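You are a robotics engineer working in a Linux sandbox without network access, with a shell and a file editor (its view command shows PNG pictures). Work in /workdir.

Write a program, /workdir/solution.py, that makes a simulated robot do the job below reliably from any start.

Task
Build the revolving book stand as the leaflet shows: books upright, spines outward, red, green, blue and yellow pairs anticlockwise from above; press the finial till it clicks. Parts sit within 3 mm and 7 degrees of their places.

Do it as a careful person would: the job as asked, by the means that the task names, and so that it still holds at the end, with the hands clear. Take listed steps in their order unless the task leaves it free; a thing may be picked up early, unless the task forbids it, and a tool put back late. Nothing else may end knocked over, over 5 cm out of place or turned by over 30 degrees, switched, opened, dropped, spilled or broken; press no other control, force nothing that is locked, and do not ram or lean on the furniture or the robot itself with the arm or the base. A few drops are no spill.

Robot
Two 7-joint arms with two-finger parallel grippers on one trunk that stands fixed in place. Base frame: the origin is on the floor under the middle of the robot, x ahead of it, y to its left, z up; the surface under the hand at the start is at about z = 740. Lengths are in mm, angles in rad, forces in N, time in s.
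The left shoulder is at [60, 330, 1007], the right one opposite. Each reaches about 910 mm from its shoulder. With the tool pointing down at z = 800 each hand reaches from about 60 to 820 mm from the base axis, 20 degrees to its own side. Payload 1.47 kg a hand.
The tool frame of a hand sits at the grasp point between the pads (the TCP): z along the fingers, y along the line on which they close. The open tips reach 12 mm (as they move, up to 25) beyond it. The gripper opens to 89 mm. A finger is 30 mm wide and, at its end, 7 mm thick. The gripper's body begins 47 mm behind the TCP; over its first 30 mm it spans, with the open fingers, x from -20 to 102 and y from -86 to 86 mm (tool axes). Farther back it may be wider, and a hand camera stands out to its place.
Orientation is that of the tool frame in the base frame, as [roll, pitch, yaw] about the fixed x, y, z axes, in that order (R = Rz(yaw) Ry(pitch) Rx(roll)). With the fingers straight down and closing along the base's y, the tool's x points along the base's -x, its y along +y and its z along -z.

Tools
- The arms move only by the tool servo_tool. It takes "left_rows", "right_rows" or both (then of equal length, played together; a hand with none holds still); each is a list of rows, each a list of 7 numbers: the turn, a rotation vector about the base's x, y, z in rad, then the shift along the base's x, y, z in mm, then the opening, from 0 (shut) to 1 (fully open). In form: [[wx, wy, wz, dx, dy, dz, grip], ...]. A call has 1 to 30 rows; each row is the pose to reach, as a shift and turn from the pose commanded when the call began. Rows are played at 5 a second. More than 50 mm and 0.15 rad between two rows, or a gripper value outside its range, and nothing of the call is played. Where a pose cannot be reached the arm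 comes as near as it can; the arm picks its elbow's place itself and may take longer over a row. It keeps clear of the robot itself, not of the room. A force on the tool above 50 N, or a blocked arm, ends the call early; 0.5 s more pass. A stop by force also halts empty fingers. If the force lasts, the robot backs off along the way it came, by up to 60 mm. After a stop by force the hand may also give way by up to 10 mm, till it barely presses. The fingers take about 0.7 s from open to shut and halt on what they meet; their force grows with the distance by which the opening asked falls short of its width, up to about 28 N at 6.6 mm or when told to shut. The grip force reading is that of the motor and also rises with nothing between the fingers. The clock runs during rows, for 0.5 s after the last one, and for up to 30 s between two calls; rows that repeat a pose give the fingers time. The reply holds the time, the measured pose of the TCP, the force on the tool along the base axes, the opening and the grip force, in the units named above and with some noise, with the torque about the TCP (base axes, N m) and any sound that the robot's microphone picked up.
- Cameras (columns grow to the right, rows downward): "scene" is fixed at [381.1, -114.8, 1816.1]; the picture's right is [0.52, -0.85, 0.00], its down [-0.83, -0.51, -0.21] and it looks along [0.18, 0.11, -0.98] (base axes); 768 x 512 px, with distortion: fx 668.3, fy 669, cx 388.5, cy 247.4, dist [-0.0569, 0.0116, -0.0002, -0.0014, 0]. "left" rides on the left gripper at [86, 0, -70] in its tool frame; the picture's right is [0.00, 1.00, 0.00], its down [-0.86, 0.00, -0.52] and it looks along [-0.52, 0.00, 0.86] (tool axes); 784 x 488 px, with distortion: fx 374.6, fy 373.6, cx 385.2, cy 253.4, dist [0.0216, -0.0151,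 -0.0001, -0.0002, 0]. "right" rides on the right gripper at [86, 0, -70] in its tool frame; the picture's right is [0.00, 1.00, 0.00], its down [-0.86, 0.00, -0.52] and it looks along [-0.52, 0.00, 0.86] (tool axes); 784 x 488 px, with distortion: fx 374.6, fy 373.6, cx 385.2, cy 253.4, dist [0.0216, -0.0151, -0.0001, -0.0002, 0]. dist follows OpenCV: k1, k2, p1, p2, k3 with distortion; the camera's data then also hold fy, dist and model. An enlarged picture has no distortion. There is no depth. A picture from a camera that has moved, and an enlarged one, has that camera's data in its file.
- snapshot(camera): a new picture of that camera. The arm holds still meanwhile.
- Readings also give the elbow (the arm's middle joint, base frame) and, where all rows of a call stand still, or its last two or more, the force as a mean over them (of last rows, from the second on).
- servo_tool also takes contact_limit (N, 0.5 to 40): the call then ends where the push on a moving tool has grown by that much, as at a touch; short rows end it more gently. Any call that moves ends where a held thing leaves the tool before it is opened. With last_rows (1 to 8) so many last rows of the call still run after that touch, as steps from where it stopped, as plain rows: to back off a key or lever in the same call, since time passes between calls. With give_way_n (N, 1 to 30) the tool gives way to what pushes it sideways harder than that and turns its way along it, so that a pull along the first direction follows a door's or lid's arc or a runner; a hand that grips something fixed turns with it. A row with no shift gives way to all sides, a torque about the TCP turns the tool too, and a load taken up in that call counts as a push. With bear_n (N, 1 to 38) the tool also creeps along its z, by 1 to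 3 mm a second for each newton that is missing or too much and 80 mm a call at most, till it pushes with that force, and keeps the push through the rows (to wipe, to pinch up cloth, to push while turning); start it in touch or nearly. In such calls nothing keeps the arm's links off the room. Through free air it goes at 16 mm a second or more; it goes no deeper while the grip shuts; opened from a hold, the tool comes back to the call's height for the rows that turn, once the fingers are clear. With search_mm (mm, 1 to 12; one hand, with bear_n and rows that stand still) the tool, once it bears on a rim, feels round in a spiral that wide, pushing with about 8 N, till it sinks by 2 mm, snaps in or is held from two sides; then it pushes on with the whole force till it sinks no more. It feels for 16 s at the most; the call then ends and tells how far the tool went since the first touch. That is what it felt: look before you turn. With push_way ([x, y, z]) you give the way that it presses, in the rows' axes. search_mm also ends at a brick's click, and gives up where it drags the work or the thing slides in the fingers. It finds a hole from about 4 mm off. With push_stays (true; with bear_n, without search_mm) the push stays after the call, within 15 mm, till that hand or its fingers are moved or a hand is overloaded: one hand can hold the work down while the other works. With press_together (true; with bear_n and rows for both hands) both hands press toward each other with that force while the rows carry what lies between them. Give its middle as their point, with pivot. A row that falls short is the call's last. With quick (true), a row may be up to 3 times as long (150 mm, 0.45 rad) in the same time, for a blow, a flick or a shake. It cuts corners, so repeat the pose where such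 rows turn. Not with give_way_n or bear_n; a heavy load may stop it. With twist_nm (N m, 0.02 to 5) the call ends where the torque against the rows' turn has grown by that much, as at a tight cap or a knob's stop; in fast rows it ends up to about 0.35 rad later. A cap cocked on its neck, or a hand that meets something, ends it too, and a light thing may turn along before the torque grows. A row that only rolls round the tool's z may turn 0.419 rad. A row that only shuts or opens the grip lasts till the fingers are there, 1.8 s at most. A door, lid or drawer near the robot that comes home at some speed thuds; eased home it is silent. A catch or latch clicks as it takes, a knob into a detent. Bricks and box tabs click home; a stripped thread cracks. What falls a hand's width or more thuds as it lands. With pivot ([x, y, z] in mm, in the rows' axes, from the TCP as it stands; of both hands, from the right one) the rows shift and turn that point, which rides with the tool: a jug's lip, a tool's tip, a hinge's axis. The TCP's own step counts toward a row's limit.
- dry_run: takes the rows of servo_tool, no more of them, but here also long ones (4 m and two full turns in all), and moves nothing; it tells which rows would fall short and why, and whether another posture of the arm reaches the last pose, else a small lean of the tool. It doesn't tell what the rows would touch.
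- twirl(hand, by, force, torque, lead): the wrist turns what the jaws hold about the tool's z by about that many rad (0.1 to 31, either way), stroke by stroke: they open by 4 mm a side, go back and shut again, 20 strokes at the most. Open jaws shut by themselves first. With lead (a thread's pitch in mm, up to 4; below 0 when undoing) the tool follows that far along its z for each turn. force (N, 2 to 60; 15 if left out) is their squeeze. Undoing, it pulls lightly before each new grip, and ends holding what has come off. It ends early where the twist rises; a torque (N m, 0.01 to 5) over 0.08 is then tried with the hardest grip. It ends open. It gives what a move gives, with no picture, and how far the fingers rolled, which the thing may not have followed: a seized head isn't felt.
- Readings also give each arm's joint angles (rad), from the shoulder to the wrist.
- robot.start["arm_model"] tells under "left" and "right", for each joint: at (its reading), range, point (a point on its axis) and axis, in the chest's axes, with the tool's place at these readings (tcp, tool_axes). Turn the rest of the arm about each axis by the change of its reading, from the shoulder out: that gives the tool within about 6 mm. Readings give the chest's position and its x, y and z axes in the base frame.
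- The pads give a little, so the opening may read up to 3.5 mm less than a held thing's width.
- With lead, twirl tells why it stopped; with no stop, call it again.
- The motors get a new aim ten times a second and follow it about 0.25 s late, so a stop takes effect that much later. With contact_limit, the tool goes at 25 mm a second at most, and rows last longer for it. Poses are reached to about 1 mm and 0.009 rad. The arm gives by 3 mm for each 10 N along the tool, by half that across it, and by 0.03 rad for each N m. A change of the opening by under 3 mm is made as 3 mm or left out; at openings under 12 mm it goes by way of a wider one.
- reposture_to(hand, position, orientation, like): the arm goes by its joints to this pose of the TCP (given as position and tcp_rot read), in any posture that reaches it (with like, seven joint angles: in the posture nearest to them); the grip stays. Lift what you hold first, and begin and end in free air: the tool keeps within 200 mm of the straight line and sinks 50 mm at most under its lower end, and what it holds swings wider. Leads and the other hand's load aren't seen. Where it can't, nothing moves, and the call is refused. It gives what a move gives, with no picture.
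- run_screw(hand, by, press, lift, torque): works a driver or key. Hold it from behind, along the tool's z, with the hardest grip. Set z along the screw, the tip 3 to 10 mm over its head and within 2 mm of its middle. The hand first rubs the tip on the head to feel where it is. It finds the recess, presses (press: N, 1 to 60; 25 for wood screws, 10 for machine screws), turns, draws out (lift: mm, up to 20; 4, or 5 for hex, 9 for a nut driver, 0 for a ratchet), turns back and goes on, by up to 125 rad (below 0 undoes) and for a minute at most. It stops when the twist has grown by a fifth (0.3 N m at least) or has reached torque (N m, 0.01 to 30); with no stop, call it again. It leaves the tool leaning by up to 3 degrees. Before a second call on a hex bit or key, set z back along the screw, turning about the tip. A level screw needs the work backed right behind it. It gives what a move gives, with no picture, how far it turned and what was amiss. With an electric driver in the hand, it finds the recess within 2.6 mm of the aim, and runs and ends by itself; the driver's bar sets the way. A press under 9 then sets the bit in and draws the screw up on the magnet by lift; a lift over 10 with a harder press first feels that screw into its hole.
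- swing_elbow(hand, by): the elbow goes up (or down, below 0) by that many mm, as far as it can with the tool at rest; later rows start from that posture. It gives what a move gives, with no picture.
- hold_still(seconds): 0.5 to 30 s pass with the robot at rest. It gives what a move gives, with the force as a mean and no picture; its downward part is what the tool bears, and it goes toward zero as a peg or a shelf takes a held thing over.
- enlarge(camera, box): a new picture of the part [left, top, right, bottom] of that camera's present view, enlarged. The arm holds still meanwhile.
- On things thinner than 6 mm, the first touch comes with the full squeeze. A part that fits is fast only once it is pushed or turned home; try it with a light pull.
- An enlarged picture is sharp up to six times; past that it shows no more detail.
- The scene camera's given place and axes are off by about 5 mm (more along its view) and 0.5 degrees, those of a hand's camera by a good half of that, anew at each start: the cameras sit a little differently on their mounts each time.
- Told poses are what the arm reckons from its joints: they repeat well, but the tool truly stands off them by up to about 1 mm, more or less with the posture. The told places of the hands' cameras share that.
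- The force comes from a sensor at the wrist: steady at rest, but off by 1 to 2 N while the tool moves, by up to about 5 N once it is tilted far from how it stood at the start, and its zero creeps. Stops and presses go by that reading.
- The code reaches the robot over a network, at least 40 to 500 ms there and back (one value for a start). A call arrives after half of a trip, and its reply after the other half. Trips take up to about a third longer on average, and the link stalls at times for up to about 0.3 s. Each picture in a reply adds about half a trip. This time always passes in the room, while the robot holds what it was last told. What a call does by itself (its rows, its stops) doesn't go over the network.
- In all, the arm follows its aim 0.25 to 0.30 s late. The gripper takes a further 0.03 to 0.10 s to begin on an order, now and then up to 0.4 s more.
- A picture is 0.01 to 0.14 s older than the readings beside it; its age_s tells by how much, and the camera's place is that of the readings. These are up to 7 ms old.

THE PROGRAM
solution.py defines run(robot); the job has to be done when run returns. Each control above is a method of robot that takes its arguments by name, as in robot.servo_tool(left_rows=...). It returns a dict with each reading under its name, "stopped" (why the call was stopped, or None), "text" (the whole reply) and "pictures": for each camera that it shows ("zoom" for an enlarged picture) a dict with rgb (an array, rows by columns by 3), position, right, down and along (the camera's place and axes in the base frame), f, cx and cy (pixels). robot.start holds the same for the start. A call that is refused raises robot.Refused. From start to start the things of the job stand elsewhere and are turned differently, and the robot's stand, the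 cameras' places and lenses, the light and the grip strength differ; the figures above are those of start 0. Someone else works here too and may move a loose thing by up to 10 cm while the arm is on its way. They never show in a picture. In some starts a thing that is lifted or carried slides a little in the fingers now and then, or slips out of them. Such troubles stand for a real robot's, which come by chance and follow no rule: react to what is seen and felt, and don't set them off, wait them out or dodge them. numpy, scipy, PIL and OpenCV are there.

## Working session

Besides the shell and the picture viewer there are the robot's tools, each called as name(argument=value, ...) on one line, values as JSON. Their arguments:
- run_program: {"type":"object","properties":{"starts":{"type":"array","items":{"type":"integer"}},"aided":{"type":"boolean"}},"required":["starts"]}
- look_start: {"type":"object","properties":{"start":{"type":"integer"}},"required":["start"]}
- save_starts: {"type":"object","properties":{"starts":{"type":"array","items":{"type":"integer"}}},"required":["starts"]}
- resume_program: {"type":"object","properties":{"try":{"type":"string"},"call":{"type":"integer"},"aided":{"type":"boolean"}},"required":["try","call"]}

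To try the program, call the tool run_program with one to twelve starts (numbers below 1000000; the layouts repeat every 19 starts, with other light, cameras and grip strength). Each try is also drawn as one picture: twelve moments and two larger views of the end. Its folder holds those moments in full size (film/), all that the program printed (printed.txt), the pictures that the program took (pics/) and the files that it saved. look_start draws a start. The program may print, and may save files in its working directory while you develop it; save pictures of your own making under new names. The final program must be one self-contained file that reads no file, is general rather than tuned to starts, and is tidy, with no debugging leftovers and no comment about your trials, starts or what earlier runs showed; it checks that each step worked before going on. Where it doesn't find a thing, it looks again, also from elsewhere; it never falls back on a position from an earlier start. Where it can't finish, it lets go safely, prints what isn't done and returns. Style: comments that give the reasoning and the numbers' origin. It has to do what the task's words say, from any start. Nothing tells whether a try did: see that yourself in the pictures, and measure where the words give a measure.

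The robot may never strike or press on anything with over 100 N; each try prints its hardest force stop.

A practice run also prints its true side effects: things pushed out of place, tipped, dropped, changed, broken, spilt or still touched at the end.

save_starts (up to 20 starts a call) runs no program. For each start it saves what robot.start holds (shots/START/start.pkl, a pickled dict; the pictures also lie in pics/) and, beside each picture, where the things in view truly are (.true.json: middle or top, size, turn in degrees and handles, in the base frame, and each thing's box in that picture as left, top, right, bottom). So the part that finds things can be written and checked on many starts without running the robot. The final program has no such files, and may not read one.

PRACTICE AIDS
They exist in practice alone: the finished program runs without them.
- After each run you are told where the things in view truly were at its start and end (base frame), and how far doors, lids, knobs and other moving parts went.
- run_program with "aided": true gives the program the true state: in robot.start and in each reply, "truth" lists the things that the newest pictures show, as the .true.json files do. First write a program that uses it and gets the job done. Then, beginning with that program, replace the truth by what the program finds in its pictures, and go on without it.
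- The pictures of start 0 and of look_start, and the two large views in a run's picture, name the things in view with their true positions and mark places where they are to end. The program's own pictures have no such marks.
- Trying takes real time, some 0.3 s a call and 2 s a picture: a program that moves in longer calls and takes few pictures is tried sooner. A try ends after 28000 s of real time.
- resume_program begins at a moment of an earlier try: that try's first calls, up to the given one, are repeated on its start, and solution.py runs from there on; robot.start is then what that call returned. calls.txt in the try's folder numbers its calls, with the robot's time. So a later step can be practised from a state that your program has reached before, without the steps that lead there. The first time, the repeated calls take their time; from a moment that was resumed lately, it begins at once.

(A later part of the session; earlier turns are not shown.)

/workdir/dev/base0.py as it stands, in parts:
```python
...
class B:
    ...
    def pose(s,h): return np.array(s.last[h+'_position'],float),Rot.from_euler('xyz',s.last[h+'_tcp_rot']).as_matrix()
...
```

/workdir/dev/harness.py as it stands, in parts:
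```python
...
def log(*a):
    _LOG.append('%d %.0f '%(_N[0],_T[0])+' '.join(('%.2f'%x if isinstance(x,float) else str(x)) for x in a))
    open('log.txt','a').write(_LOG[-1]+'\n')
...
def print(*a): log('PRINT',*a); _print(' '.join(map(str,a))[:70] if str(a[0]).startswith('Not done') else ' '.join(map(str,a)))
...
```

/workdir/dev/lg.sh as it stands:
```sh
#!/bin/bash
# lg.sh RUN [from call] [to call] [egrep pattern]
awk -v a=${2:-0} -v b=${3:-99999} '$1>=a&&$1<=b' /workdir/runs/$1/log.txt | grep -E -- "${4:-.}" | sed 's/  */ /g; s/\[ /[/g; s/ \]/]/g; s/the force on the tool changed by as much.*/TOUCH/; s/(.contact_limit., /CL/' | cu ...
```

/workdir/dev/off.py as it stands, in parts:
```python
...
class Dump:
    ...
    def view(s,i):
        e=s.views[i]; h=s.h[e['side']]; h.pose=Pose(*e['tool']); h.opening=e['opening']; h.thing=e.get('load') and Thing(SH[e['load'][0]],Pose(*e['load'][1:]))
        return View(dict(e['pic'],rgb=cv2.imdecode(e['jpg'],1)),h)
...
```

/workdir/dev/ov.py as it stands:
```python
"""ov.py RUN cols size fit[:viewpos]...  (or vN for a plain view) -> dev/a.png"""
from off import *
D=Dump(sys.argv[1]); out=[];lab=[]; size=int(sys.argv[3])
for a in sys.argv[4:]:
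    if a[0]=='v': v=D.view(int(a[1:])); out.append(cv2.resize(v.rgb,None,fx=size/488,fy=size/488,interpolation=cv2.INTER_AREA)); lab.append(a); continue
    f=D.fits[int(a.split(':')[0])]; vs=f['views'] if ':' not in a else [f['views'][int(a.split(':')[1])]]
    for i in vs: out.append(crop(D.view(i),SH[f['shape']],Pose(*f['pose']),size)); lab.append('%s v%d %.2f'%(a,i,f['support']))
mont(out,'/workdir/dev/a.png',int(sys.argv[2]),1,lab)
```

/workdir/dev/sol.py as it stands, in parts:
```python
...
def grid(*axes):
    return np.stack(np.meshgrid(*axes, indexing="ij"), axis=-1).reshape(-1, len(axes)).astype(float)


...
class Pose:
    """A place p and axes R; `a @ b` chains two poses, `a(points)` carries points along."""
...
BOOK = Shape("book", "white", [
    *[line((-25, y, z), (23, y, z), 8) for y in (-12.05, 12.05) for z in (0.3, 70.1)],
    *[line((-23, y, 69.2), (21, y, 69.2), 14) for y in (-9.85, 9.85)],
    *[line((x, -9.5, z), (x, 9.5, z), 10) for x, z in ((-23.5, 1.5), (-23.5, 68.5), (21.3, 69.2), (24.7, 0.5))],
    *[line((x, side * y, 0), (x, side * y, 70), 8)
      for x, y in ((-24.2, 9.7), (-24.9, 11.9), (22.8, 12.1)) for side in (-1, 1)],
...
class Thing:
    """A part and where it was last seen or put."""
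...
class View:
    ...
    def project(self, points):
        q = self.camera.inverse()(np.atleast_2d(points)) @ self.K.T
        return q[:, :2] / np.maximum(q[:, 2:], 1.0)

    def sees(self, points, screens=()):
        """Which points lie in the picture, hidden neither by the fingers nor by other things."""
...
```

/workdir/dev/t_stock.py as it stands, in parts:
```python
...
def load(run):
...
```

```bash
cd /workdir && W=190 dev/lg.sh 016_start46 594 625 | grep -v 'fit#' | cut -c1-150 | head -32; ls dev; python3 - <<'E'
import pickle
d=pickle.load(open('shots/0/start.pkl','rb')); m=d['arm_model']['right']
for k,v in m.items(): print(k,v)
E
```

```text
594 889 . r ser 3 [0. 0. 85.7] -> [645.0, -23.6, 871.1] F [-0.2, 0.3, 0.4] o 11.90 j357 [-1.62 -1.24 0.85] {'stops so far': '1, the hardest at 59 N'}
595 890 . r ser 5 [1.4 -0.6 77.] -> [646.3, -26.8, 880.9] F [-0.2, 0.2, 0.6] o 11.90 j357 [-1.65 -1.2 0.85] {'stops so far': '1, the hardest at 59 N'}
597 891 . r ser 3 [0. 0. 67.1] -> [646.3, -27.8, 889.3] F [-0.1, -0.3, -0.2] o 11.90 j357 [-1.65 -1.2 0.84] {'stops so far': '1, the hardest at 59 N'}
598 892 . r ser 4 [0. 1. 58.7] -> [645.8, -28.6, 896.9] F [-0.1, 0.1, 0.3] o 11.90 j357 [-1.64 -1.19 0.85] {'stops so far': '1, the hardest at 59 N'}
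600 893 . r ser 3 [0. 0. 51.2] -> [646.9, -31.3, 905.0] F [-0.1, -0.1, 0.3] o 11.90 j357 [-1.64 -1.19 0.84] {'stops so far': '1, the hardest at 59 N'}
601 894 . r ser 3 [-1.1 2.7 43.1] -> [646.7, -31.3, 912.0] F [-0.3, -0.2, 0.2] o 11.90 j357 [-1.63 -1.18 0.85] {'stops so far': '1, the hardest at 59 
603 895 . r ser 2 [0. 0. 36.1] -> [645.5, -32.4, 917.7] F [-0.2, -0.2, 0.1] o 11.90 j357 [-1.63 -1.18 0.85] {'stops so far': '1, the hardest at 59 N'}
604 896 . r ser 3 [1.2 1.1 30.4] -> [645.7, -32.5, 922.5] F [-0.2, -0.1, 0.2] o 11.90 j357 [-1.63 -1.17 0.84] {'stops so far': '1, the hardest at 59 N
605 896 RESTOCK missing [] 3 blue book [658. -18. 736.] -171; yellow book [421. -479. 740.] -86; yellow book [485. -300. 748.] 60; finial [618. 361. 7
606 911 . r ser 2 [0. 0. 25.6] -> [645.9, -33.5, 929.0] F [0.0, 0.1, 0.3] o 11.90 j357 [-1.62 -1.17 0.85] {'stops so far': '1, the hardest at 59 N'}
607 912 . r ser 2 [-0.2 1. 19.1] -> [645.6, -35.0, 932.5] F [0.0, 0.1, 0.1] o 11.90 j357 [-1.62 -1.17 0.85] {'stops so far': '1, the hardest at 59 N'}
607 912 PRINT blue book 2, attempt 2: the right arm fell short of its aim
608 913 . r ser 2 [0. 0. 15.6] -> [645.8, -36.4, 938.1] F [0.1, -0.2, 0.3] o 11.90 j357 [-1.62 -1.16 0.85] {'stops so far': '1, the hardest at 59 N'}
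609 914 . r ser 2 [-0.2 1.4 10.] -> [644.8, -36.0, 941.4] F [-0.1, -0.1, 0.2] o 11.90 j357 [-1.62 -1.16 0.85] {'stops so far': '1, the hardest at 59 N
611 915 . r ser 2 [0. 0. 6.7] -> [646.3, -38.8, 948.7] F [-0.2, 0.0, 0.3] o 11.90 j357 [-1.55 -1.22 0.86] {'stops so far': '1, the hardest at 59 N'}
612 917 . r ser 6 [-195. 0. 71.8] -> [450.0, -36.3, 1020.0] F [-0.2, -0.4, 0.4] o 11.90 j357 [-1.22 -1.04 1.38] {'stops so far': '1, the hardest at 59
613 920 . r rep 1 [0 0 0] -> [450.2, -36.1, 1019.5] F [-0.2, 0.1, 0.1] o 11.90 j357 [-0.03 -0. 0.65] {'stops so far': '1, the hardest at 59 N'}
614 922 . r ser 9 [224.8 -25.9 -60.] -> [674.8, -62.8, 959.8] F [0.0, 0.1, 0.5] o 88.70 j357 [-0.16 0.12 1.11] {'stops so far': '1, the hardest at 59 
616 926 . r ser 14 [-6.9 52.7 0.] -> [668.0, -9.6, 960.3] F [-0.1, 0.1, 0.4] o 88.70 j357 [0.09 -0.07 -0.28] {'stops so far': '1, the hardest at 59 N'
618 929 . r ser 14 [-49.5 4. -0.] -> [618.6, -5.6, 959.8] F [-0.1, 0.0, 0.3] o 88.70 j357 [0.36 -0.23 -1.68] {'stops so far': '1, the hardest at 59 N'
619 929 RESTOCK missing [] 3 blue book [626. -23. 766.] 9 up [-1. 0.01 -0.02]; yellow book [421. -479. 740.] -86; yellow book [485. -300. 748.] 60; fi
620 947 . r ser 19 [49. -56.5 -14.] -> [667.1, -62.3, 946.3] F [0.0, 0.0, 0.4] o 32.60 j357 [-0.02 0.01 0.26] {'stops so far': '1, the hardest at 59 N
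622 950 . r ser 6 [-7.8 44.7 -112.6] -> [659.1, -17.4, 833.1] F [0.0, -0.1, 0.3] o 32.60 j357 [-0.01 0.01 0.33] {'stops so far': '1, the hardest at 59
623 950 PICK blue book [626.31 -22.38 765.] yaw 8.01 lean [81.99 8.01] up [-1. 0. -0.] bottom 740.00 grasp [660.97 -17.5 794.92] yaw -171.99 lean [-0.
624 951 . r ser 2 [1.5 -0. -12.] -> [660.8, -17.7, 821.7] F [0.1, 0.2, 0.4] o 32.60 j357 [-0.01 0.01 0.33] {'stops so far': '1, the hardest at 59 N'}
625 953 . r ser 6 [-0. 0. -26.5] CL5) -> [661.1, -17.2, 794.8] F [-0.2, 0.3, 0.6] o 32.60 j357 [-0.01 0.01 0.33] {'stops so far': '1, the hardest at 5
_cfg.py
a.png
b.png
base0.py
book.png
c.png
ck.py
collect.py
cols.py
drive.py
e1.py
e2.py
e3.py
ed.py
exp1.py
exp2.py
go.sh
harness.py
leaf.py
lg.sh
m1.png
m2.png
m3.png
meas1.py
mk.sh
mont.py
off.py
ov.py
p.txt
post.png
show.py
sol.py
src_011
t1.py
t_b.py
t_book.py
t_c.py
t_cal.py
t_fall.py
t_find.py
t_fit.py
t_label.py
t_stock.py
t_table.py
vis0.py
at [0.7456, -0.13928, -0.23405, 1.98269, -0.03368, 1.29416, -2.61869]
range [[-3.05433, 3.05433], [-2.02458, 2.05949], [-3.05433, 3.05433], [-0.05236, 3.15905], [-3.05433, 3.05433], [-1.65806, 3.10669], [-3.05433, 3.05433]]
point [[60.0, -330.0, 0.0], [60.0, -330.0, 0.0], [30.1, -357.6, 290.2], [75.5, -332.2, 297.3], [380.6, -159.4, 278.3], [380.6, -159.4, 278.3], [446.5, -121.4, 181.4]]
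axis [[0.0, 0.0, 1.0], [-0.6785, 0.7346, 0.0], [-0.102, -0.0942, 0.9903], [-0.4912, 0.8704, 0.0322], [0.8335, 0.4805, -0.2728], [-0.4995, 0.8663, -0.0002], [0.0005, 0.0, -1.0]]
slides [False, False, False, False, False, False, False]
tcp [446.6, -121.4, 31.6]
tool_axes [[-1.0, -0.0001, -0.0005], [-0.0001, 1.0, 0.0], [0.0005, 0.0, -1.0]]
```

```bash
cd /workdir && cat > /tmp/exp.py <<'E'
def run(robot):
    def show(tag,r):
        print(tag,r['clock'],r['right_position'],r['right_tcp_rot'],r['right_joint angles'],r['right_elbow'],r['right_opening'],r['stopped'])
        return r
    show('start',robot.start)
    for by in (30,150,150): r=show('swing',robot.swing_elbow(hand='right',by=by))
    print(r['text'][:200])
    show('still',robot.servo_tool(right_rows=[[0,0,0,0,0,0,0]]))
    show('back',robot.servo_tool(right_rows=[[0,0,0,-26*k,-45*k,0,0] for k in range(1,11)]))
    show('swing',robot.swing_elbow(hand='right',by=150))
    show('down',robot.servo_tool(right_rows=[[0,0,0,0,0,-30*k,0] for k in range(1,5)]))
    show('up',robot.servo_tool(right_rows=[[0,0,0,0,0,30*k,0] for k in range(1,5)]))
    show('fwd',robot.servo_tool(right_rows=[[0,0,0,26*k,45*k,0,0] for k in range(1,11)]))
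    show('swing',robot.swing_elbow(hand='right',by=150))
E
cp /tmp/exp.py solution.py
```

```text
(no output)
```

resume_program(try="016_start46", call=575)

```text
start 46: the program crashed; ended at 867 s after 5 calls; force stops 0; side effects: stand blue0 is still touched; picture: runs/017_start46/film.png
truly, at the start (base frame, mm): weighted foot middle [612.0, -104.0, 818.0], turned 174.0 degrees; bearing ring middle [602.0, 68.0, 752.0], turned 19.0 degrees; lower deck middle [618.0, 243.0, 795.0], turned -90.0 degrees; top deck middle [452.0, 243.0, 759.0], turned -90.0 degrees; partition middle [405.0, 95.0, 792.0], turned -90.0 degrees; turned post middle [430.0, -241.0, 799.0], turned -90.0 degrees; miniature book middle [573.0, -315.0, 783.0], turned 23.0 degrees; miniature book middle [521.0, -394.0, 783.0], turned -57.0 degrees; partition middle [447.0, 95.0, 792.0], turned -90.0 degrees; turned post middle [430.0, -297.0, 799.0], turned -90.0 degrees; miniature book middle [513.0, -238.0, 783.0], turned -94.0 degrees; miniature book middle [698.0, -340.0, 775.0], turned 159.0 degrees; partition middle [489.0, 95.0, 792.0], turned -90.0 degrees; turned post middle [430.0, -353.0, 799.0], turned -90.0 degrees; miniature book middle [365.0, -484.0, 775.0], turned -98.0 degrees; miniature book middle [605.0, -238.0, 783.0], turned -92.0 degrees
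truly, at the end (base frame, mm): weighted foot middle [521.0, -71.0, 818.0], turned 172.0 degrees; bearing ring middle [521.0, -71.0, 762.0], turned 21.0 degrees; lower deck middle [521.0, -71.0, 814.0], turned -88.0 degrees; top deck middle [452.0, 243.0, 759.0], turned -90.0 degrees; partition middle [565.0, -83.0, 815.0], turned 2.0 degrees; turned post middle [588.0, -134.0, 821.0], turned 1.0 degrees; miniature book middle [476.0, -80.0, 816.0], turned -88.0 degrees; miniature book middle [477.0, -112.0, 816.0], turned -88.0 degrees; partition middle [533.0, -27.0, 816.0], turned 92.0 degrees; turned post middle [583.0, -4.0, 822.0], turned -155.0 degrees; miniature book middle [563.0, -114.0, 816.0], turned 2.0 degrees; miniature book middle [530.0, -115.0, 816.0], turned 2.0 degrees; partition middle [476.0, -59.0, 816.0], turned 2.0 degrees; turned post middle [453.0, -8.0, 822.0], turned 4.0 degrees; miniature book middle [587.0, -29.0, 919.0], turned 92.0 degrees; miniature book middle [565.0, -61.0, 816.0], turned 92.0 degrees
start 863.3 [607.9, -28.0, 960.1] [3.131, -0.034, -3.106] [2.964, -0.937, -1.897, 1.203, -0.838, 1.557, -2.271] [310.7, -324.2, 1167.1] 24.1 None
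swing 864.4 [608.2, -28.3, 960.6] [3.133, -0.034, -3.106] [3.051, -0.792, -2.161, 1.222, -0.609, 1.456, -2.363] [291.9, -307.0, 1192.1] 24.1 None
swing 865.3 [608.2, -28.4, 960.1] [3.131, -0.034, -3.106] [3.051, -0.794, -2.159, 1.222, -0.611, 1.456, -2.363] [291.9, -307.0, 1192.1] 24.1 None
swing 866.3 [608.2, -28.4, 960.2] [3.131, -0.034, -3.106] [3.051, -0.794, -2.159, 1.222, -0.611, 1.456, -2.363] [291.9, -307.0, 1192.1] 24.1 None
clock: 866.3
left_position: [299.9, 569.8, 1060.0]
left_tcp_rot: [-3.14, -0.002, -0.004]
left_ft_force: [0.1, 0.4, -0.1]
left_moment: [-0.05, 0.02, -0.01]
left_opening: 16.7
left_grasp_force: 0.0
left
still 867.1 [608.2, -28.4, 960.2] [3.131, -0.034, -3.106] [3.051, -0.794, -2.159, 1.222, -0.611, 1.456, -2.363] [291.9, -307.0, 1192.1] 24.1 None
Traceback (most recent call last):
  File "solution.py", line 9, in run
    show('back',robot.servo_tool(right_rows=[[0,0,0,-26*k,-45*k,0,0] for k in range(1,11)]))
                ~~~~~~~~~~~~~~~~^^^^^^^^^^^^^^^^^^^^^^^^^^^^^^^^^^^^^^^^^^^^^^^^^^^^^^^^^^^
Refused: row 1 steps farther than a row can; nothing moved
```

```bash
cd /workdir && cat > /tmp/exp.py <<'E'
import numpy as np
def run(robot):
    def show(tag,r):
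        print(tag,r['clock'],np.round(r['right_position'],1).tolist(),np.round(r['right_joint angles'],2)[[0,1,2,4,6]].tolist(),r['stopped'] or '')
        return r
    def mv(tag,w,d,n): return show(tag,robot.servo_tool(right_rows=[[0,0,w*k/n,*[x*k/n for x in d],0] for k in list(range(1,n+1))+[n]]))
    def sw(): show('  swing',robot.swing_elbow(hand='right',by=150))
    mv('clear',0,(-158,0,60),5)
    show('rep',robot.reposture_to(hand='right',position=[450,-28,1020],orientation=[3.131,-0.034,-3.106],like=[.66,0,0,2,0,1,-2.5]))
    mv('far',0,(158,0,-60),5); sw()
    for s in (1,1,0,0,1):
        mv('near',-3.0,(-263,-453,0),21); s and sw()
        mv('down',0,(0,0,-120),4); robot.servo_tool(right_rows=[[0,0,0,0,0,40*k,0] for k in (1,2,3)])
        mv('far',3.0,(263,453,0),21); s and sw()
E
cp /tmp/exp.py solution.py
```

```text
(no output)
```

resume_program(try="016_start46", call=575)

```text
start 46: the program crashed; ended at 865 s after 2 calls; force stops 0; side effects: stand blue0 is still touched; picture: runs/018_start46/film.png
truly, at the start (base frame, mm): weighted foot middle [612.0, -104.0, 818.0], turned 174.0 degrees; bearing ring middle [602.0, 68.0, 752.0], turned 19.0 degrees; lower deck middle [618.0, 243.0, 795.0], turned -90.0 degrees; top deck middle [452.0, 243.0, 759.0], turned -90.0 degrees; partition middle [405.0, 95.0, 792.0], turned -90.0 degrees; turned post middle [430.0, -241.0, 799.0], turned -90.0 degrees; miniature book middle [573.0, -315.0, 783.0], turned 23.0 degrees; miniature book middle [521.0, -394.0, 783.0], turned -57.0 degrees; partition middle [447.0, 95.0, 792.0], turned -90.0 degrees; turned post middle [430.0, -297.0, 799.0], turned -90.0 degrees; miniature book middle [513.0, -238.0, 783.0], turned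 -94.0 degrees; miniature book middle [698.0, -340.0, 775.0], turned 159.0 degrees; partition middle [489.0, 95.0, 792.0], turned -90.0 degrees; turned post middle [430.0, -353.0, 799.0], turned -90.0 degrees; miniature book middle [365.0, -484.0, 775.0], turned -98.0 degrees; miniature book middle [605.0, -238.0, 783.0], turned -92.0 degrees
truly, at the end (base frame, mm): weighted foot middle [521.0, -71.0, 818.0], turned 172.0 degrees; lower deck middle [521.0, -71.0, 814.0], turned -88.0 degrees; top deck middle [452.0, 243.0, 759.0], turned -90.0 degrees; partition middle [565.0, -83.0, 815.0], turned 2.0 degrees; turned post middle [588.0, -134.0, 821.0], turned 1.0 degrees; miniature book middle [476.0, -80.0, 816.0], turned -88.0 degrees; miniature book middle [477.0, -112.0, 816.0], turned -88.0 degrees; miniature book middle [563.0, -114.0, 816.0], turned 2.0 degrees; miniature book middle [530.0, -115.0, 816.0], turned 2.0 degrees; partition middle [476.0, -59.0, 816.0], turned 2.0 degrees; turned post middle [453.0, -8.0, 822.0], turned 4.0 degrees; miniature book middle [429.0, -29.0, 979.0], turned 92.0 degrees; partition middle [509.0, -115.0, 815.0], turned 92.0 degrees; turned post middle [458.0, -138.0, 821.0], turned 114.0 degrees; miniature book middle [422.0, -479.0, 775.0], turned 5.0 degrees; miniature book middle [486.0, -300.0, 783.0], turned 150.0 degrees
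clear 865.1 [449.6, -28.2, 1020.2] [2.51, -0.66, -1.48, -0.63, -2.05] 
Traceback (most recent call last):
  File "solution.py", line 9, in run
    show('rep',robot.reposture_to(hand='right',position=[450,-28,1020],orientation=[3.131,-0.034,-3.106],like=[.66,0,0,2,0,1,-2.5]))
               ~~~~~~~~~~~~~~~~~~^^^^^^^^^^^^^^^^^^^^^^^^^^^^^^^^^^^^^^^^^^^^^^^^^^^^^^^^^^^^^^^^^^^^^^^^^^^^^^^^^^^^^^^^^^^^^^^^^^
Refused: it found no way there; nothing moved
```

```bash
cd /workdir && sed -i "/mv('clear'/d; /show('rep'/d; /mv('far',0,/d" /tmp/exp.py && cp /tmp/exp.py solution.py
```

```text
(no output)
```

resume_program(try="016_start46", call=575)

```text
start 46: the program ran to its end; ended at 934 s after 26 calls; force stops 0; side effects: stand blue0 is still touched; picture: runs/019_start46/film.png
truly, at the start (base frame, mm): weighted foot middle [612.0, -104.0, 818.0], turned 174.0 degrees; bearing ring middle [602.0, 68.0, 752.0], turned 19.0 degrees; lower deck middle [618.0, 243.0, 795.0], turned -90.0 degrees; top deck middle [452.0, 243.0, 759.0], turned -90.0 degrees; partition middle [405.0, 95.0, 792.0], turned -90.0 degrees; turned post middle [430.0, -241.0, 799.0], turned -90.0 degrees; miniature book middle [573.0, -315.0, 783.0], turned 23.0 degrees; miniature book middle [521.0, -394.0, 783.0], turned -57.0 degrees; partition middle [447.0, 95.0, 792.0], turned -90.0 degrees; turned post middle [430.0, -297.0, 799.0], turned -90.0 degrees; miniature book middle [513.0, -238.0, 783.0], turned -94.0 degrees; miniature book middle [698.0, -340.0, 775.0], turned 159.0 degrees; partition middle [489.0, 95.0, 792.0], turned -90.0 degrees; turned post middle [430.0, -353.0, 799.0], turned -90.0 degrees; miniature book middle [365.0, -484.0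, 775.0], turned -98.0 degrees; miniature book middle [605.0, -238.0, 783.0], turned -92.0 degrees
truly, at the end (base frame, mm): weighted foot middle [521.0, -71.0, 818.0], turned 172.0 degrees; lower deck middle [521.0, -71.0, 814.0], turned -88.0 degrees; top deck middle [452.0, 243.0, 759.0], turned -90.0 degrees; partition middle [565.0, -83.0, 815.0], turned 2.0 degrees; turned post middle [588.0, -134.0, 821.0], turned 1.0 degrees; miniature book middle [476.0, -80.0, 816.0], turned -88.0 degrees; miniature book middle [477.0, -112.0, 816.0], turned -88.0 degrees; partition middle [533.0, -27.0, 816.0], turned 92.0 degrees; turned post middle [583.0, -4.0, 822.0], turned -155.0 degrees; miniature book middle [563.0, -114.0, 816.0], turned 2.0 degrees; miniature book middle [530.0, -115.0, 816.0], turned 2.0 degrees; partition middle [476.0, -59.0, 816.0], turned 2.0 degrees; turned post middle [453.0, -8.0, 822.0], turned 4.0 degrees; miniature book middle [588.0, -29.0, 918.0], turned 92.0 degrees; miniature book middle [565.0, -61.0, 816.0], turned 92.0 degrees; partition middle [509.0, -115.0, 815.0], turned 92.0 degrees
near 868.3 [345.3, -480.9, 960.0] [0.53, -0.85, -0.84, -0.62, -0.11] 
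  swing 869.8 [345.2, -481.1, 960.2] [-0.16, -0.56, -0.3, -0.17, -0.52] 
down 871.4 [344.9, -481.2, 839.8] [-0.14, -0.32, -0.38, -0.17, -0.55] 
far 877.7 [607.7, -28.3, 960.0] [0.47, 0.58, 0.04, 0.0, -2.68] 
  swing 878.6 [607.8, -28.4, 959.9] [0.47, 0.58, 0.04, 0.0, -2.67] 
near 883.6 [344.6, -481.8, 959.9] [-0.16, -0.55, -0.3, -0.16, -0.53] 
  swing 884.6 [344.8, -481.5, 959.8] [-0.16, -0.55, -0.3, -0.16, -0.53] 
down 886.2 [345.0, -481.2, 839.7] [-0.14, -0.32, -0.38, -0.16, -0.56] 
far 892.5 [607.7, -28.4, 959.8] [0.47, 0.58, 0.04, -0.0, -2.67] 
  swing 893.4 [607.8, -28.4, 960.5] [0.47, 0.58, 0.04, -0.0, -2.68] 
near 898.4 [345.2, -481.6, 960.4] [-0.15, -0.56, -0.31, -0.17, -0.52] 
down 900.1 [344.4, -481.3, 839.8] [-0.13, -0.32, -0.39, -0.17, -0.55] 
far 906.3 [607.8, -28.2, 960.1] [0.48, 0.59, 0.03, 0.0, -2.68] 
near 911.4 [344.9, -481.6, 959.6] [-0.13, -0.56, -0.33, -0.18, -0.51] 
down 913.0 [344.7, -481.1, 839.9] [-0.12, -0.32, -0.4, -0.18, -0.54] 
far 919.2 [607.7, -27.9, 959.9] [0.48, 0.58, 0.01, 0.02, -2.68] 
near 924.3 [345.2, -481.6, 960.0] [-0.12, -0.56, -0.34, -0.18, -0.51] 
  swing 925.4 [345.2, -481.2, 959.8] [-0.4, -0.53, -0.09, -0.03, -0.64] 
down 927.1 [344.6, -481.5, 840.0] [-0.39, -0.3, -0.12, -0.03, -0.65] 
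far 933.5 [608.1, -27.9, 960.3] [0.32, 0.6, 0.27, -0.13, -2.6] 
  swing 934.4 [608.1, -28.1, 960.2] [0.32, 0.6, 0.26, -0.13, -2.6]
```

```bash
cd /workdir && cat > dev/acc.py <<'E'
"""acc.py RUN...: own book measurements (before>after push) and true offsets on the deck"""
import sys,pickle,re,glob,numpy as np
np.set_printoptions(precision=1,suppress=True,linewidth=200)
for d in sorted(sum((glob.glob('/workdir/runs/'+a+'*') for a in sys.argv[1:]),[])):
    out=[];cur=None
    for l in open(d+'/log.txt'):
        if ' STEP ' in l:
            cur=[] if 'book' in l and 'checking' not in l else None
            if cur is not None: out.append(cur)
        if 'SEE_BOOK' in l and cur is not None: cur.append([float(x) for x in re.findall(r'-?\d+\.\d*',l.split('SEE_BOOK')[1])])
    print(d[-11:],' '.join('%.1f>%.1f(%.0f)'%(c[0][1],c[-1][1],c[-1][3]) for c in out if c))
E
python3 dev/acc.py 014 016; python3 - <<'E'
import pickle
d=pickle.load(open('/workdir/runs/016_start41/dump.pkl','rb'))
print(d['views'][-1]['truth'][:1])
E
W=230 dev/lg.sh 016_start31 0 9999 | grep -B4 'PRINT.*not where' | grep -v '^--' | grep -v ' \. . ser' | cut -c1-150
```

```text
014_start31 
014_start32 -0.2>-0.2(-0) 0.2>0.3(-0) 0.6>0.6(0) 0.5>0.3(-0) -0.3>0.1(-0) 0.7>0.6(-0) -0.9>-0.5(0) -0.1>-0.3(-0)
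014_start33 -0.4>-0.5(0) 0.3>0.0(-0) 0.5>-0.1(0) 0.4>0.2(-0) -0.2>-0.2(-0) 0.6>0.4(0) -0.6>-0.1(-0) -0.7>-0.3(-0)
014_start34 -0.4>-0.3(-0) 0.5>0.5(-1) 0.8>0.8(0) 0.4>0.3(-0) -0.0>-0.2(-0) -0.1>0.5(-0) -0.2>-0.1(-0) -0.9>-0.5(-1)
014_start35 
014_start36 0.4>-0.0(-0) -0.2>0.1(-0) -0.2>-0.2(-0) -0.2>-0.1(-1) -0.6>-0.1(-0) 0.5>0.2(-0) -0.6>0.1(0) 0.3>0.1(-0)
016_start31 0.1>-0.2(0) -0.3>-0.1(-0) 0.2>-0.0(0) 0.1>-0.0(-0) 0.9>1.4(1) 1.1>0.8(-0) 0.3>-0.0(0) 0.1>-0.3(-0)
016_start35 0.2>0.7(-0) -0.7>-0.4(-0) 0.1>-0.0(0) 0.2>-0.0(-0) -0.2>-0.5(-0) -0.1>0.2(0) -0.2>-0.8(0) 0.1>-0.2(-0)
016_start37 0.2>-0.3(-0) 0.7>0.5(-0) 0.4>0.3(-0) 0.5>0.0(-1) -0.2>-0.4(-0) -0.2>-0.2(-1) -0.0>-0.3(0) -0.4>-0.4(-0)
016_start39 -0.0>-0.2(0) 0.6>-0.3(-0) 0.5>0.0(0) 0.7>0.3(-0) -0.0>0.1(0) -0.3>-0.4(-0) -0.1>0.3(-0) -0.3>0.0(-0)
016_start41 0.5>0.5(0) 0.8>0.5(-1) 0.0>-2.1(-0) 0.9>0.7(-0) -1.1>-0.2(-0) 0.4>0.3(-0) -0.9>-0.6(0) 0.1>-0.1(-0)
016_start44 0.2>0.1(-0) 0.5>0.6(-0) 0.5>-0.3(-0) 0.1>-0.3(-1) -0.0>0.1(-0) 0.2>0.7(-1) -0.1>-0.4(0) -0.8>1.8(-0)
016_start45 -0.1>0.0(-0) -0.0>0.1(-0) 0.3>-0.1(0) 0.2>-0.3(-0) -0.3>0.0(0) 0.9>1.0(-0) -0.8>-0.4(0) -0.8>1.5(-0)
016_start46 -0.4>0.1(-0) 0.4>-0.1(-0) 0.6>0.2(0) 1.6>1.4(0) -0.0>-0.2(-0) -0.4>0.5(0) -1.2>0.0(0) 1.4>2.6(0)
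[{'name': 'weighted foot', 'centre': [520.0, -64.0, 818.0], 'size': [140.0, 140.0, 156.0], 'yaw': -96.0, 'tilt': 0, 'foot_top_z': [740.0, 896.0]}]
189 344 fit#157 partition [54] s=0.96 [492.97 -26.46 771.66] yaw 179.57 lean [1.07 0.] step [-0.14 0.03 -0.12] [-0.08 -0.92 -0.27]
189 344 STEP partition 4
191 348 fit#158 partition [55] s=0.34 [443.79 -264.58 756.56] yaw 94.04 lean [-0.55 -1.1] step [3.68 -1.36 0.67] [0.69 -1.13 3.84]
191 348 PRINT partition 4, attempt 1: the partition is not where it was seen
427 725 SEE_BOOK [0.54 -0.12 -0.23] yaw -0.11 lean [0.19 0.13]
427 725 STEP green book 1
429 729 fit#332 book [132] s=0.81 [368. -327.85 739.23] yaw 83.59 lean [0.03 0.26] step [0.66 -0.34 -0.89] [0.04 0.3 0.38]
429 729 PRINT green book 1, attempt 1: the book is not where it was seen
437 743 fit#351 book [133, 134, 135, 136] s=0.67 [367.84 -329.46 739.37] yaw -96.27 lean [-0.22 -0.64] step [-0.2 -0.04 -0.12] [-0.01 0.35 -0.04]
437 743 RESTOCK missing [] 3 green book [368. -328. 739.] 84; yellow book [576. -437. 740.] -152; yellow book [512. -246. 748.] -179; blue book [605. 
439 757 fit#352 book [137] s=0.75 [367.71 -327.69 741.48] yaw 83.78 lean [-0.3 -0.35] step [-0.08 0.44 2.03] [-0.09 0.09 0.03]
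439 757 PRINT green book 1, attempt 2: the book is not where it was seen
447 772 fit#372 book [138, 139, 140, 141] s=0.66 [367.7 -329.07 739.64] yaw -96.26 lean [-0.24 -0.54] step [-0.73 -0. 0.01] [0.05 0.48 0.16]
447 772 RESTOCK missing [] 3 green book [368. -328. 740.] 84; yellow book [576. -437. 740.] -152; yellow book [512. -246. 748.] -179; blue book [605. 
449 787 fit#373 book [142] s=0.85 [367.96 -327.52 739.93] yaw 83.56 lean [-0.07 0.11] step [0.49 -0.12 0.29] [0.1 0.21 0.03]
449 787 PRINT green book 1, attempt 3: the book is not where it was seen
591 1008 SEE_BOOK [0.36 0.84 -0.12] yaw -0.03 lean [0.16 0.1]
591 1008 STEP yellow book 1
593 1011 fit#465 book [185] s=0.66 [512.42 -245.99 747.74] yaw -179.26 lean [-0.16 -0.21] step [0.42 -0.01 -0.26] [-0.21 0.17 -0.54]
593 1011 PRINT yellow book 1, attempt 1: the book is not where it was seen
633 1083 SEE_BOOK [0.66 -0.01 -0.] yaw 0.08 lean [-0. -0.15]
633 1083 STEP yellow book 2
635 1087 fit#490 book [199] s=0.69 [512.08 -245.88 746.45] yaw -179.00 lean [-0.46 -0.03] step [0.43 -0.11 -1.49] [-0.19 0.2 0.23]
635 1087 PRINT yellow book 2, attempt 1: the book is not where it was seen
643 1103 RESTOCK missing [] 3 yellow book [512. -246. 748.] -179; finial [661. 122. 759.] -118 up [-1. 0. -0.04]; top deck [457. 299. 748.] -2
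646 1117 fit#502 book [204] s=0.69 [511.92 -245.89 746.5] yaw -179.00 lean [-0.46 -0.02] step [0.43 -0.19 -1.51] [-0.17 0.29 0.22]
646 1117 PRINT yellow book 2, attempt 2: the book is not where it was seen
657 1138 fit#508 book [205, 206, 207, 208] s=0.69 [512.41 -246.02 747.57] yaw -178.96 lean [0.05 -0.01] step [-1.89 -0.02 -2.25] [-0.04 0.32 0.23]
657 1138 RESTOCK missing [] 3 yellow book [512. -246. 748.] -179; finial [661. 122. 759.] -118 up [-1. 0. -0.04]; top deck [457. 299. 748.] -2
659 1147 fit#509 book [209] s=0.72 [512.19 -245.91 746.76] yaw -179.04 lean [-0.2 -0.09] step [0.37 -0.06 -0.81] [-0.08 0.25 -0.07]
659 1147 PRINT yellow book 2, attempt 3: the book is not where it was seen
```

```bash
cd /workdir/dev && export OMP_NUM_THREADS=1; cat > t_b.py <<'E'
from off import *
D=Dump('016_start31'); print(D.h['right'].balance)
for k in (332,465):
    f=D.fits[k]; v=D.view(f['views'][0]); b=Thing(BOOK,Pose(*f['pose']))
    P=b.pose(grid(np.linspace(-20, 20, 9), (-11.7, 11.7), (20, 35, 45, 55, 62, 69.5))); P=P[v.sees(P,[b])]
    u,w=np.round(v.project(P)).astype(int).T
    hsv=cv2.cvtColor((v.smooth*v.hand.balance).astype(np.float32),cv2.COLOR_RGB2HSV)[w,u]; print(len(P),np.percentile(hsv,[10,50,90],axis=0).T)
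E
python3 t_b.py; python3 ov.py 016_start31 3 300 v132 v185 v55; W=150 ./lg.sh 016_start45 0 9999 | grep -B3 'PRINT.*not where'|  cut -c1-150;  W=150 ./lg.sh 016_start35 0 9999 | grep -B11 'PRINT.*disagree'| grep fit|  cut -c1-150; for r in "41 green book 1" "44 yellow book 2" "45 yellow book 2"; do set -- $r; W=140 ./lg.sh 016_start$1 0 9999 | awk "/STEP $2 $3 $4/{p=1;next} /STEP/{p=0} p" | awk '/SEE_BOOK/{q=1} q' | grep -v 'fit#[0-9]* book'; done
```

```text
[1.01 1.   1.02]
63 [[102.6  109.55 125.11]
 [  0.3    0.34   0.41]
 [104.39 115.96 178.83]]
63 [[ 39.45  57.69 313.57]
 [  0.01   0.02   0.55]
 [255.9  256.95 260.09]]
484 744 . r rep 1 [0 0 0] -> [450.0, -208.1, 1019.7] F [0.1, 0.2, 0.0] o 11.90 j357 [0.02 0. 1.85] 
485 746 . r ser 8 [110.9 -124.5 -74.] -> [560.8, -332.8, 945.8] F [0.3, 0.2, -0.3] o 33.30 j357 [-0.13 0.02 1.83] 
486 746 fit#312 book [144] s=0.21 [601.53 -340.22 806.94] yaw -107.88 lean [20.04 -26.14] step [1.69 -1.01 -2.27] [-3.59 0.25 2.98]
486 746 PRINT green book 2, attempt 1: the book is not where it was seen
225 421 fit#147 lower deck [62] s=0.94 [481.11 -38.67 768.54] yaw 0.43 lean [-0.38 -0.08] step [2.7 -3.77 2.88] [0.1 -0.49 0.46]
229 430 fit#148 lower deck [63] s=0.90 [482.43 -32.18 768.17] yaw 0.41 lean [0.08 -0.03] step [1.74 6.52 -0.39] [-0.05 0.45 -0.03]
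231 433 fit#149 lower deck [64] s=0.95 [479. -29.74 768.3] yaw 0.38 lean [0.06 0.] step [-3.42 2.49 0.12] [-0.03 -0.01 -0.03]
233 436 fit#150 lower deck [65] s=0.83 [474.74 -30.26 768.26] yaw 0.36 lean [0.23 0.13] step [-4.12 -0.39 -0.04] [-0.12 0.17 -0.02]
235 440 fit#151 lower deck [66] s=0.88 [471.71 -37.65 768.17] yaw 0.45 lean [0.1 0.1] step [-3.18 -7.39 -0.12] [0.02 -0.13 0.09]
626 888 SEE_BOOK [23.37 0.04 -0.02] yaw -1.14 lean [-0.38 0.04]
627 890 . r ser 5 [0.5 -27.5 -131.2] -> [530.0, -180.2, 816.5] F [-0.1, -0.1, 0.3] o 11.90 j357 [0.1 0.18 1.67] 
628 892 . r ser 10 [-0.5 27.9 0.1] CL6) -> [529.5, -151.9, 817.1] F [0.2, -0.1, 0.2] o 11.90 j357 [0.11 0.17 1.74] 
629 893 . r ser 2 [0.1 -8. -0.] -> [529.5, -159.9, 816.4] F [0.3, 0.1, 0.3] o 11.90 j357 [0.1 0.17 1.72] 
630 895 . r ser 4 [0. 0. 131.2] -> [529.1, -160.3, 948.2] F [0.5, 0.0, 0.2] o 11.90 j357 [0.09 0.15 1.77] 
631 895 fit#422 lower deck [170] s=0.91 [520.5 -63.14 765.12] yaw 0.93 lean [-0.23 -0.03] step [-0.1 0.42 -0.29] [-0.15 -0.07 -0.06]
631 895 SEE_BOOK [-0.02 -2.12 -0.04] yaw -0.03 lean [-0.27 0.05]
622 961 SEE_BOOK [23.23 -0.78 0.08] yaw 2.11 lean [-0.12 -0.2]
623 963 . r ser 5 [-1. 28.6 -131.7] -> [457.1, 129.1, 815.3] F [0.5, -0.1, -1.1] o 12.00 j357 [0.38 -0.39 -0.52] 
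624 965 . r ser 10 [0.7 -27.7 0.4] CL6) -> [458.4, 101.2, 816.8] F [0.8, -0.2, -0.8] o 12.00 j357 [0.39 -0.38 -0.54] 
625 966 . r ser 2 [-0.4 8. -0.1] -> [457.2, 109.7, 816.4] F [0.5, -0.2, -0.7] o 12.00 j357 [0.38 -0.38 -0.53] 
626 968 . r ser 4 [0. 0. 131.5] -> [458.0, 109.4, 948.3] F [0.3, 0.1, -0.7] o 12.00 j357 [0.42 -0.32 -0.6] 
627 968 fit#389 lower deck [177] s=0.81 [502.55 14.42 765.43] yaw 3.35 lean [-0.07 0.49] step [0.2 -0.32 -0.33] [-0.04 0.02 0.27]
627 968 SEE_BOOK [-0.53 1.84 0.02] yaw -0.34 lean [0.1 -0.18]
680 1032 SEE_BOOK [23.54 -0.77 -0.04] yaw 2.23 lean [-0.61 -0.25]
681 1033 . r ser 5 [-0.3 28.4 -131.6] -> [434.3, 2.5, 815.9] F [0.4, -0.4, 0.2] o 11.90 j357 [0.16 -0.22 -0.7] 
682 1036 . r ser 10 [0.5 -28. 0.2] CL6) -> [435.1, -25.2, 816.6] F [1.0, -0.3, -0.2] o 11.90 j357 [0.15 -0.22 -0.74] 
683 1037 . r ser 2 [-0.3 8. -0.] -> [434.6, -17.6, 816.3] F [0.7, -0.9, 0.0] o 11.90 j357 [0.16 -0.22 -0.72] 
684 1038 . r ser 4 [0. 0. 131.5] -> [434.2, -18.0, 948.3] F [0.4, -0.8, 0.5] o 11.90 j357 [0.19 -0.15 -0.8] 
685 1038 fit#421 lower deck [197] s=0.76 [478.27 -113.01 765.3] yaw 2.71 lean [-0.17 0.29] step [0.11 -0.3 -0.09] [-0.04 0. 0.26]
685 1038 SEE_BOOK [0. 1.53 0.06] yaw -0.05 lean [0.05 -0.17]
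```

View /workdir/dev/a.png

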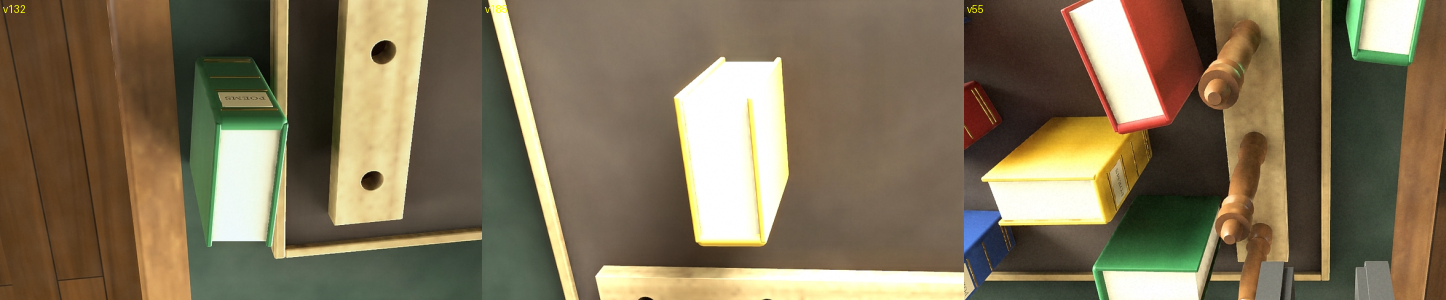

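```bash
cd /workdir/dev && W=150 ./lg.sh 016_start41 0 9999 | awk "/STEP partition 2/{p=1;next} /STEP/{p=0} p" | grep -E 'PICK|SEE_LOAD|LOWER|fit#[0-9]* (lower deck|partition) \[[0-9]*\]|PRINT' | sed 's/ step.*//; s/partition/p/' | head -56; echo; W=150 ./lg.sh 016_start46 190 215 | grep -E 'PICK|SEE_LOAD|LOWER|fit#[0-9]* (partition) \[[0-9]*\]|PRINT'| tail -5
```

```text
162 299 fit#150 p [42] s=0.84 [447.58 94.92 747.41] yaw 90.45 lean [0.05 0.29]
164 300 fit#151 p [43] s=0.98 [446.89 94.93 747.57] yaw 90.10 lean [0.01 0.27]
164 300 PICK p [446.9 94.97 747.9] yaw 90.10 lean [0. 0.] up [-0. 0. 1.] bottom 748.00 grasp [446.9 94.97 835.51] yaw 90.10 lean [-0. -0.] w 5
168 304 fit#152 p [44] s=0.93 [447.4 94.7 747.72] yaw 89.61 lean [-0.24 0.26]
175 316 fit#153 p [45] s=0.80 [534.77 -20.6 882.64] yaw -90.09 lean [-0.24 0.08]
175 316 fit#154 p [45] s=0.88 [534.77 -20.6 882.64] yaw -90.44 lean [-0.3 0.08]
175 316 SEE_LOAD p n 20 moved [0.03 0. -0.12] [-0.06 0.01 0.35]
176 316 fit#155 lower deck [46] s=0.95 [521.19 -63.98 765.82] yaw -0.00 lean [-0.02 0.05]
178 318 fit#156 p [47] s=0.95 [535.94 -15.27 797.54] yaw -89.93 lean [-0.2 0.05]
178 318 fit#157 p [47] s=0.91 [535.94 -15.27 797.54] yaw -89.99 lean [-0.2 0.05]
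178 318 SEE_LOAD p n 20 moved [0. -0.01 0.02] [-0. -0.02 0.06]
179 318 fit#158 lower deck [48] s=0.99 [521.08 -63.84 766.] yaw 0.00 lean [-0.01 -0.05]
183 322 LOWER p None [534.71 -20.45 780.75] 772.04
184 322 fit#159 p [49] s=0.90 [534.89 -20.5 780.89] yaw -89.98 lean [-0.23 0.08]
184 322 fit#160 p [49] s=0.90 [534.93 -20.5 780.89] yaw -89.96 lean [-0.22 0.08]
184 322 SEE_LOAD p n 20 moved [0. 0.04 -0.06] [0.01 -0.01 -0.03]
188 327 LOWER p None [534.55 -19.77 780.8] 772.04
189 327 fit#161 p [50] s=0.70 [534.57 -20.05 780.93] yaw -89.94 lean [-0.23 0.05]
189 327 fit#162 p [50] s=0.70 [534.57 -20.05 780.94] yaw -89.94 lean [-0.23 0.05]
189 327 fit#163 p [50] s=0.95 [534.57 -20.01 780.79] yaw -89.94 lean [-0.23 -0.33]
189 327 fit#164 p [50] s=0.85 [534.53 -20.05 780.93] yaw -89.92 lean [-0.2 0.05]
189 327 SEE_LOAD p n 20 moved [-0.08 -0.04 -0.01] [0.03 -0.02 -0.02]
196 334 LOWER p None [534.92 -20.23 780.81] 772.04
197 334 fit#165 p [51] s=0.75 [534.82 -20.31 780.9] yaw -89.92 lean [-0.2 0.1]
197 334 fit#166 p [51] s=0.75 [534.82 -20.31 780.9] yaw -89.92 lean [-0.2 0.1]
197 334 fit#167 p [51] s=0.95 [534.82 -20.26 780.73] yaw -89.92 lean [-0.2 -0.37]
197 334 fit#168 p [51] s=0.88 [534.85 -20.31 780.9] yaw -89.98 lean [-0.24 0.1]
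197 334 SEE_LOAD p n 20 moved [-0.05 0.03 -0.01] [-0.05 -0. 0.06]
200 336 fit#169 p [52] s=0.70 [536.1 -15.33 797.74] yaw -90.10 lean [0.12 0.1]
200 336 fit#170 p [52] s=0.70 [536.1 -15.33 797.74] yaw -90.10 lean [0.12 0.1]
200 336 fit#171 p [52] s=0.90 [536.1 -15.37 797.93] yaw -90.10 lean [0.12 0.57]
200 336 fit#172 p [52] s=0.86 [536.12 -15.33 797.74] yaw -90.16 lean [0.08 0.1]
200 336 SEE_LOAD p n 20 moved [0.07 0.03 0.] [-0.04 0.03 0.06]
201 336 fit#173 lower deck [53] s=0.99 [521.22 -64. 766.16] yaw -1.06 lean [-0.16 -0.01]
204 340 LOWER p None [535.63 -20.32 781.12] 772.20
205 340 fit#174 p [54] s=0.70 [535.92 -20.57 780.93] yaw -91.13 lean [0. 0.14]
205 340 fit#175 p [54] s=0.70 [535.92 -20.56 780.94] yaw -91.13 lean [0. 0.14]
205 340 fit#176 p [54] s=0.85 [535.92 -20.51 780.8] yaw -91.13 lean [-0.01 -0.27]
205 340 fit#177 p [54] s=0.86 [535.94 -20.57 780.93] yaw -91.09 lean [0.04 0.14]
205 340 SEE_LOAD p n 20 moved [-0.04 0.02 -0.01] [0.04 -0.01 -0.04]
212 346 LOWER p None [534.45 -20.25 779.83] 772.20
213 346 fit#178 p [55] s=0.75 [534.35 -20.55 779.7] yaw -91.08 lean [0.08 0.16]
213 346 fit#179 p [55] s=0.75 [534.35 -20.57 779.68] yaw -91.08 lean [0.08 0.15]
213 346 fit#180 p [55] s=0.90 [534.36 -19.78 779.83] yaw -91.08 lean [0.07 -0.48]
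213 346 fit#181 p [55] s=0.85 [534.32 -20.55 779.71] yaw -91.05 lean [0.11 0.16]
213 346 SEE_LOAD p n 20 moved [-0.1 -0.03 0.04] [0.03 -0.02 -0.03]
220 353 LOWER p None [536.12 -21.56 780.99] 772.20
221 353 fit#182 p [56] s=0.65 [536.34 -21.76 781.03] yaw -91.03 lean [0.07 0.08]
221 353 fit#183 p [56] s=0.65 [536.34 -21.76 781.03] yaw -91.03 lean [0.07 0.08]
221 353 fit#184 p [56] s=0.80 [536.34 -21.68 780.92] yaw -91.03 lean [0.06 -0.28]
221 353 fit#185 p [56] s=0.84 [536.37 -21.76 781.03] yaw -91.05 lean [0.05 0.08]
221 353 SEE_LOAD p n 20 moved [0.05 0.03 0.] [-0.02 0.03 0.02]
224 356 fit#186 p [57] s=0.75 [537.07 -15.77 797.76] yaw -91.04 lean [-0.3 -0.18]
224 356 fit#187 p [57] s=0.75 [537.07 -15.77 797.76] yaw -91.04 lean [-0.3 -0.18]
224 356 fit#188 p [57] s=0.95 [537.07 -15.85 797.96] yaw -91.04 lean [-0.29 0.37]
224 356 fit#189 p [57] s=0.87 [537.03 -15.77 797.76] yaw -91.06 lean [-0.31 -0.18]

204 355 fit#186 partition [56] s=0.89 [472.1 -57.33 797.88] yaw -178.92 lean [0.14 0.11] step [0. -0.05 0.] [-0.02 -0. 0.07]
204 355 SEE_LOAD partition n 21 moved [0.04 0.08 -0.03] [-0.02 0.02 -0.07]
212 363 LOWER partition None [475.93 -59.22 771.03] 771.93
215 366 fit#188 partition [58] s=0.42 [476.71 -58.4 772.79] yaw -179.11 lean [1.53 0.08] step [-1.09 -0.39 0.86] [0.03 -1.39 0.03]
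215 366 PRINT partition 3, attempt 1: the partition does not sit in its place
```

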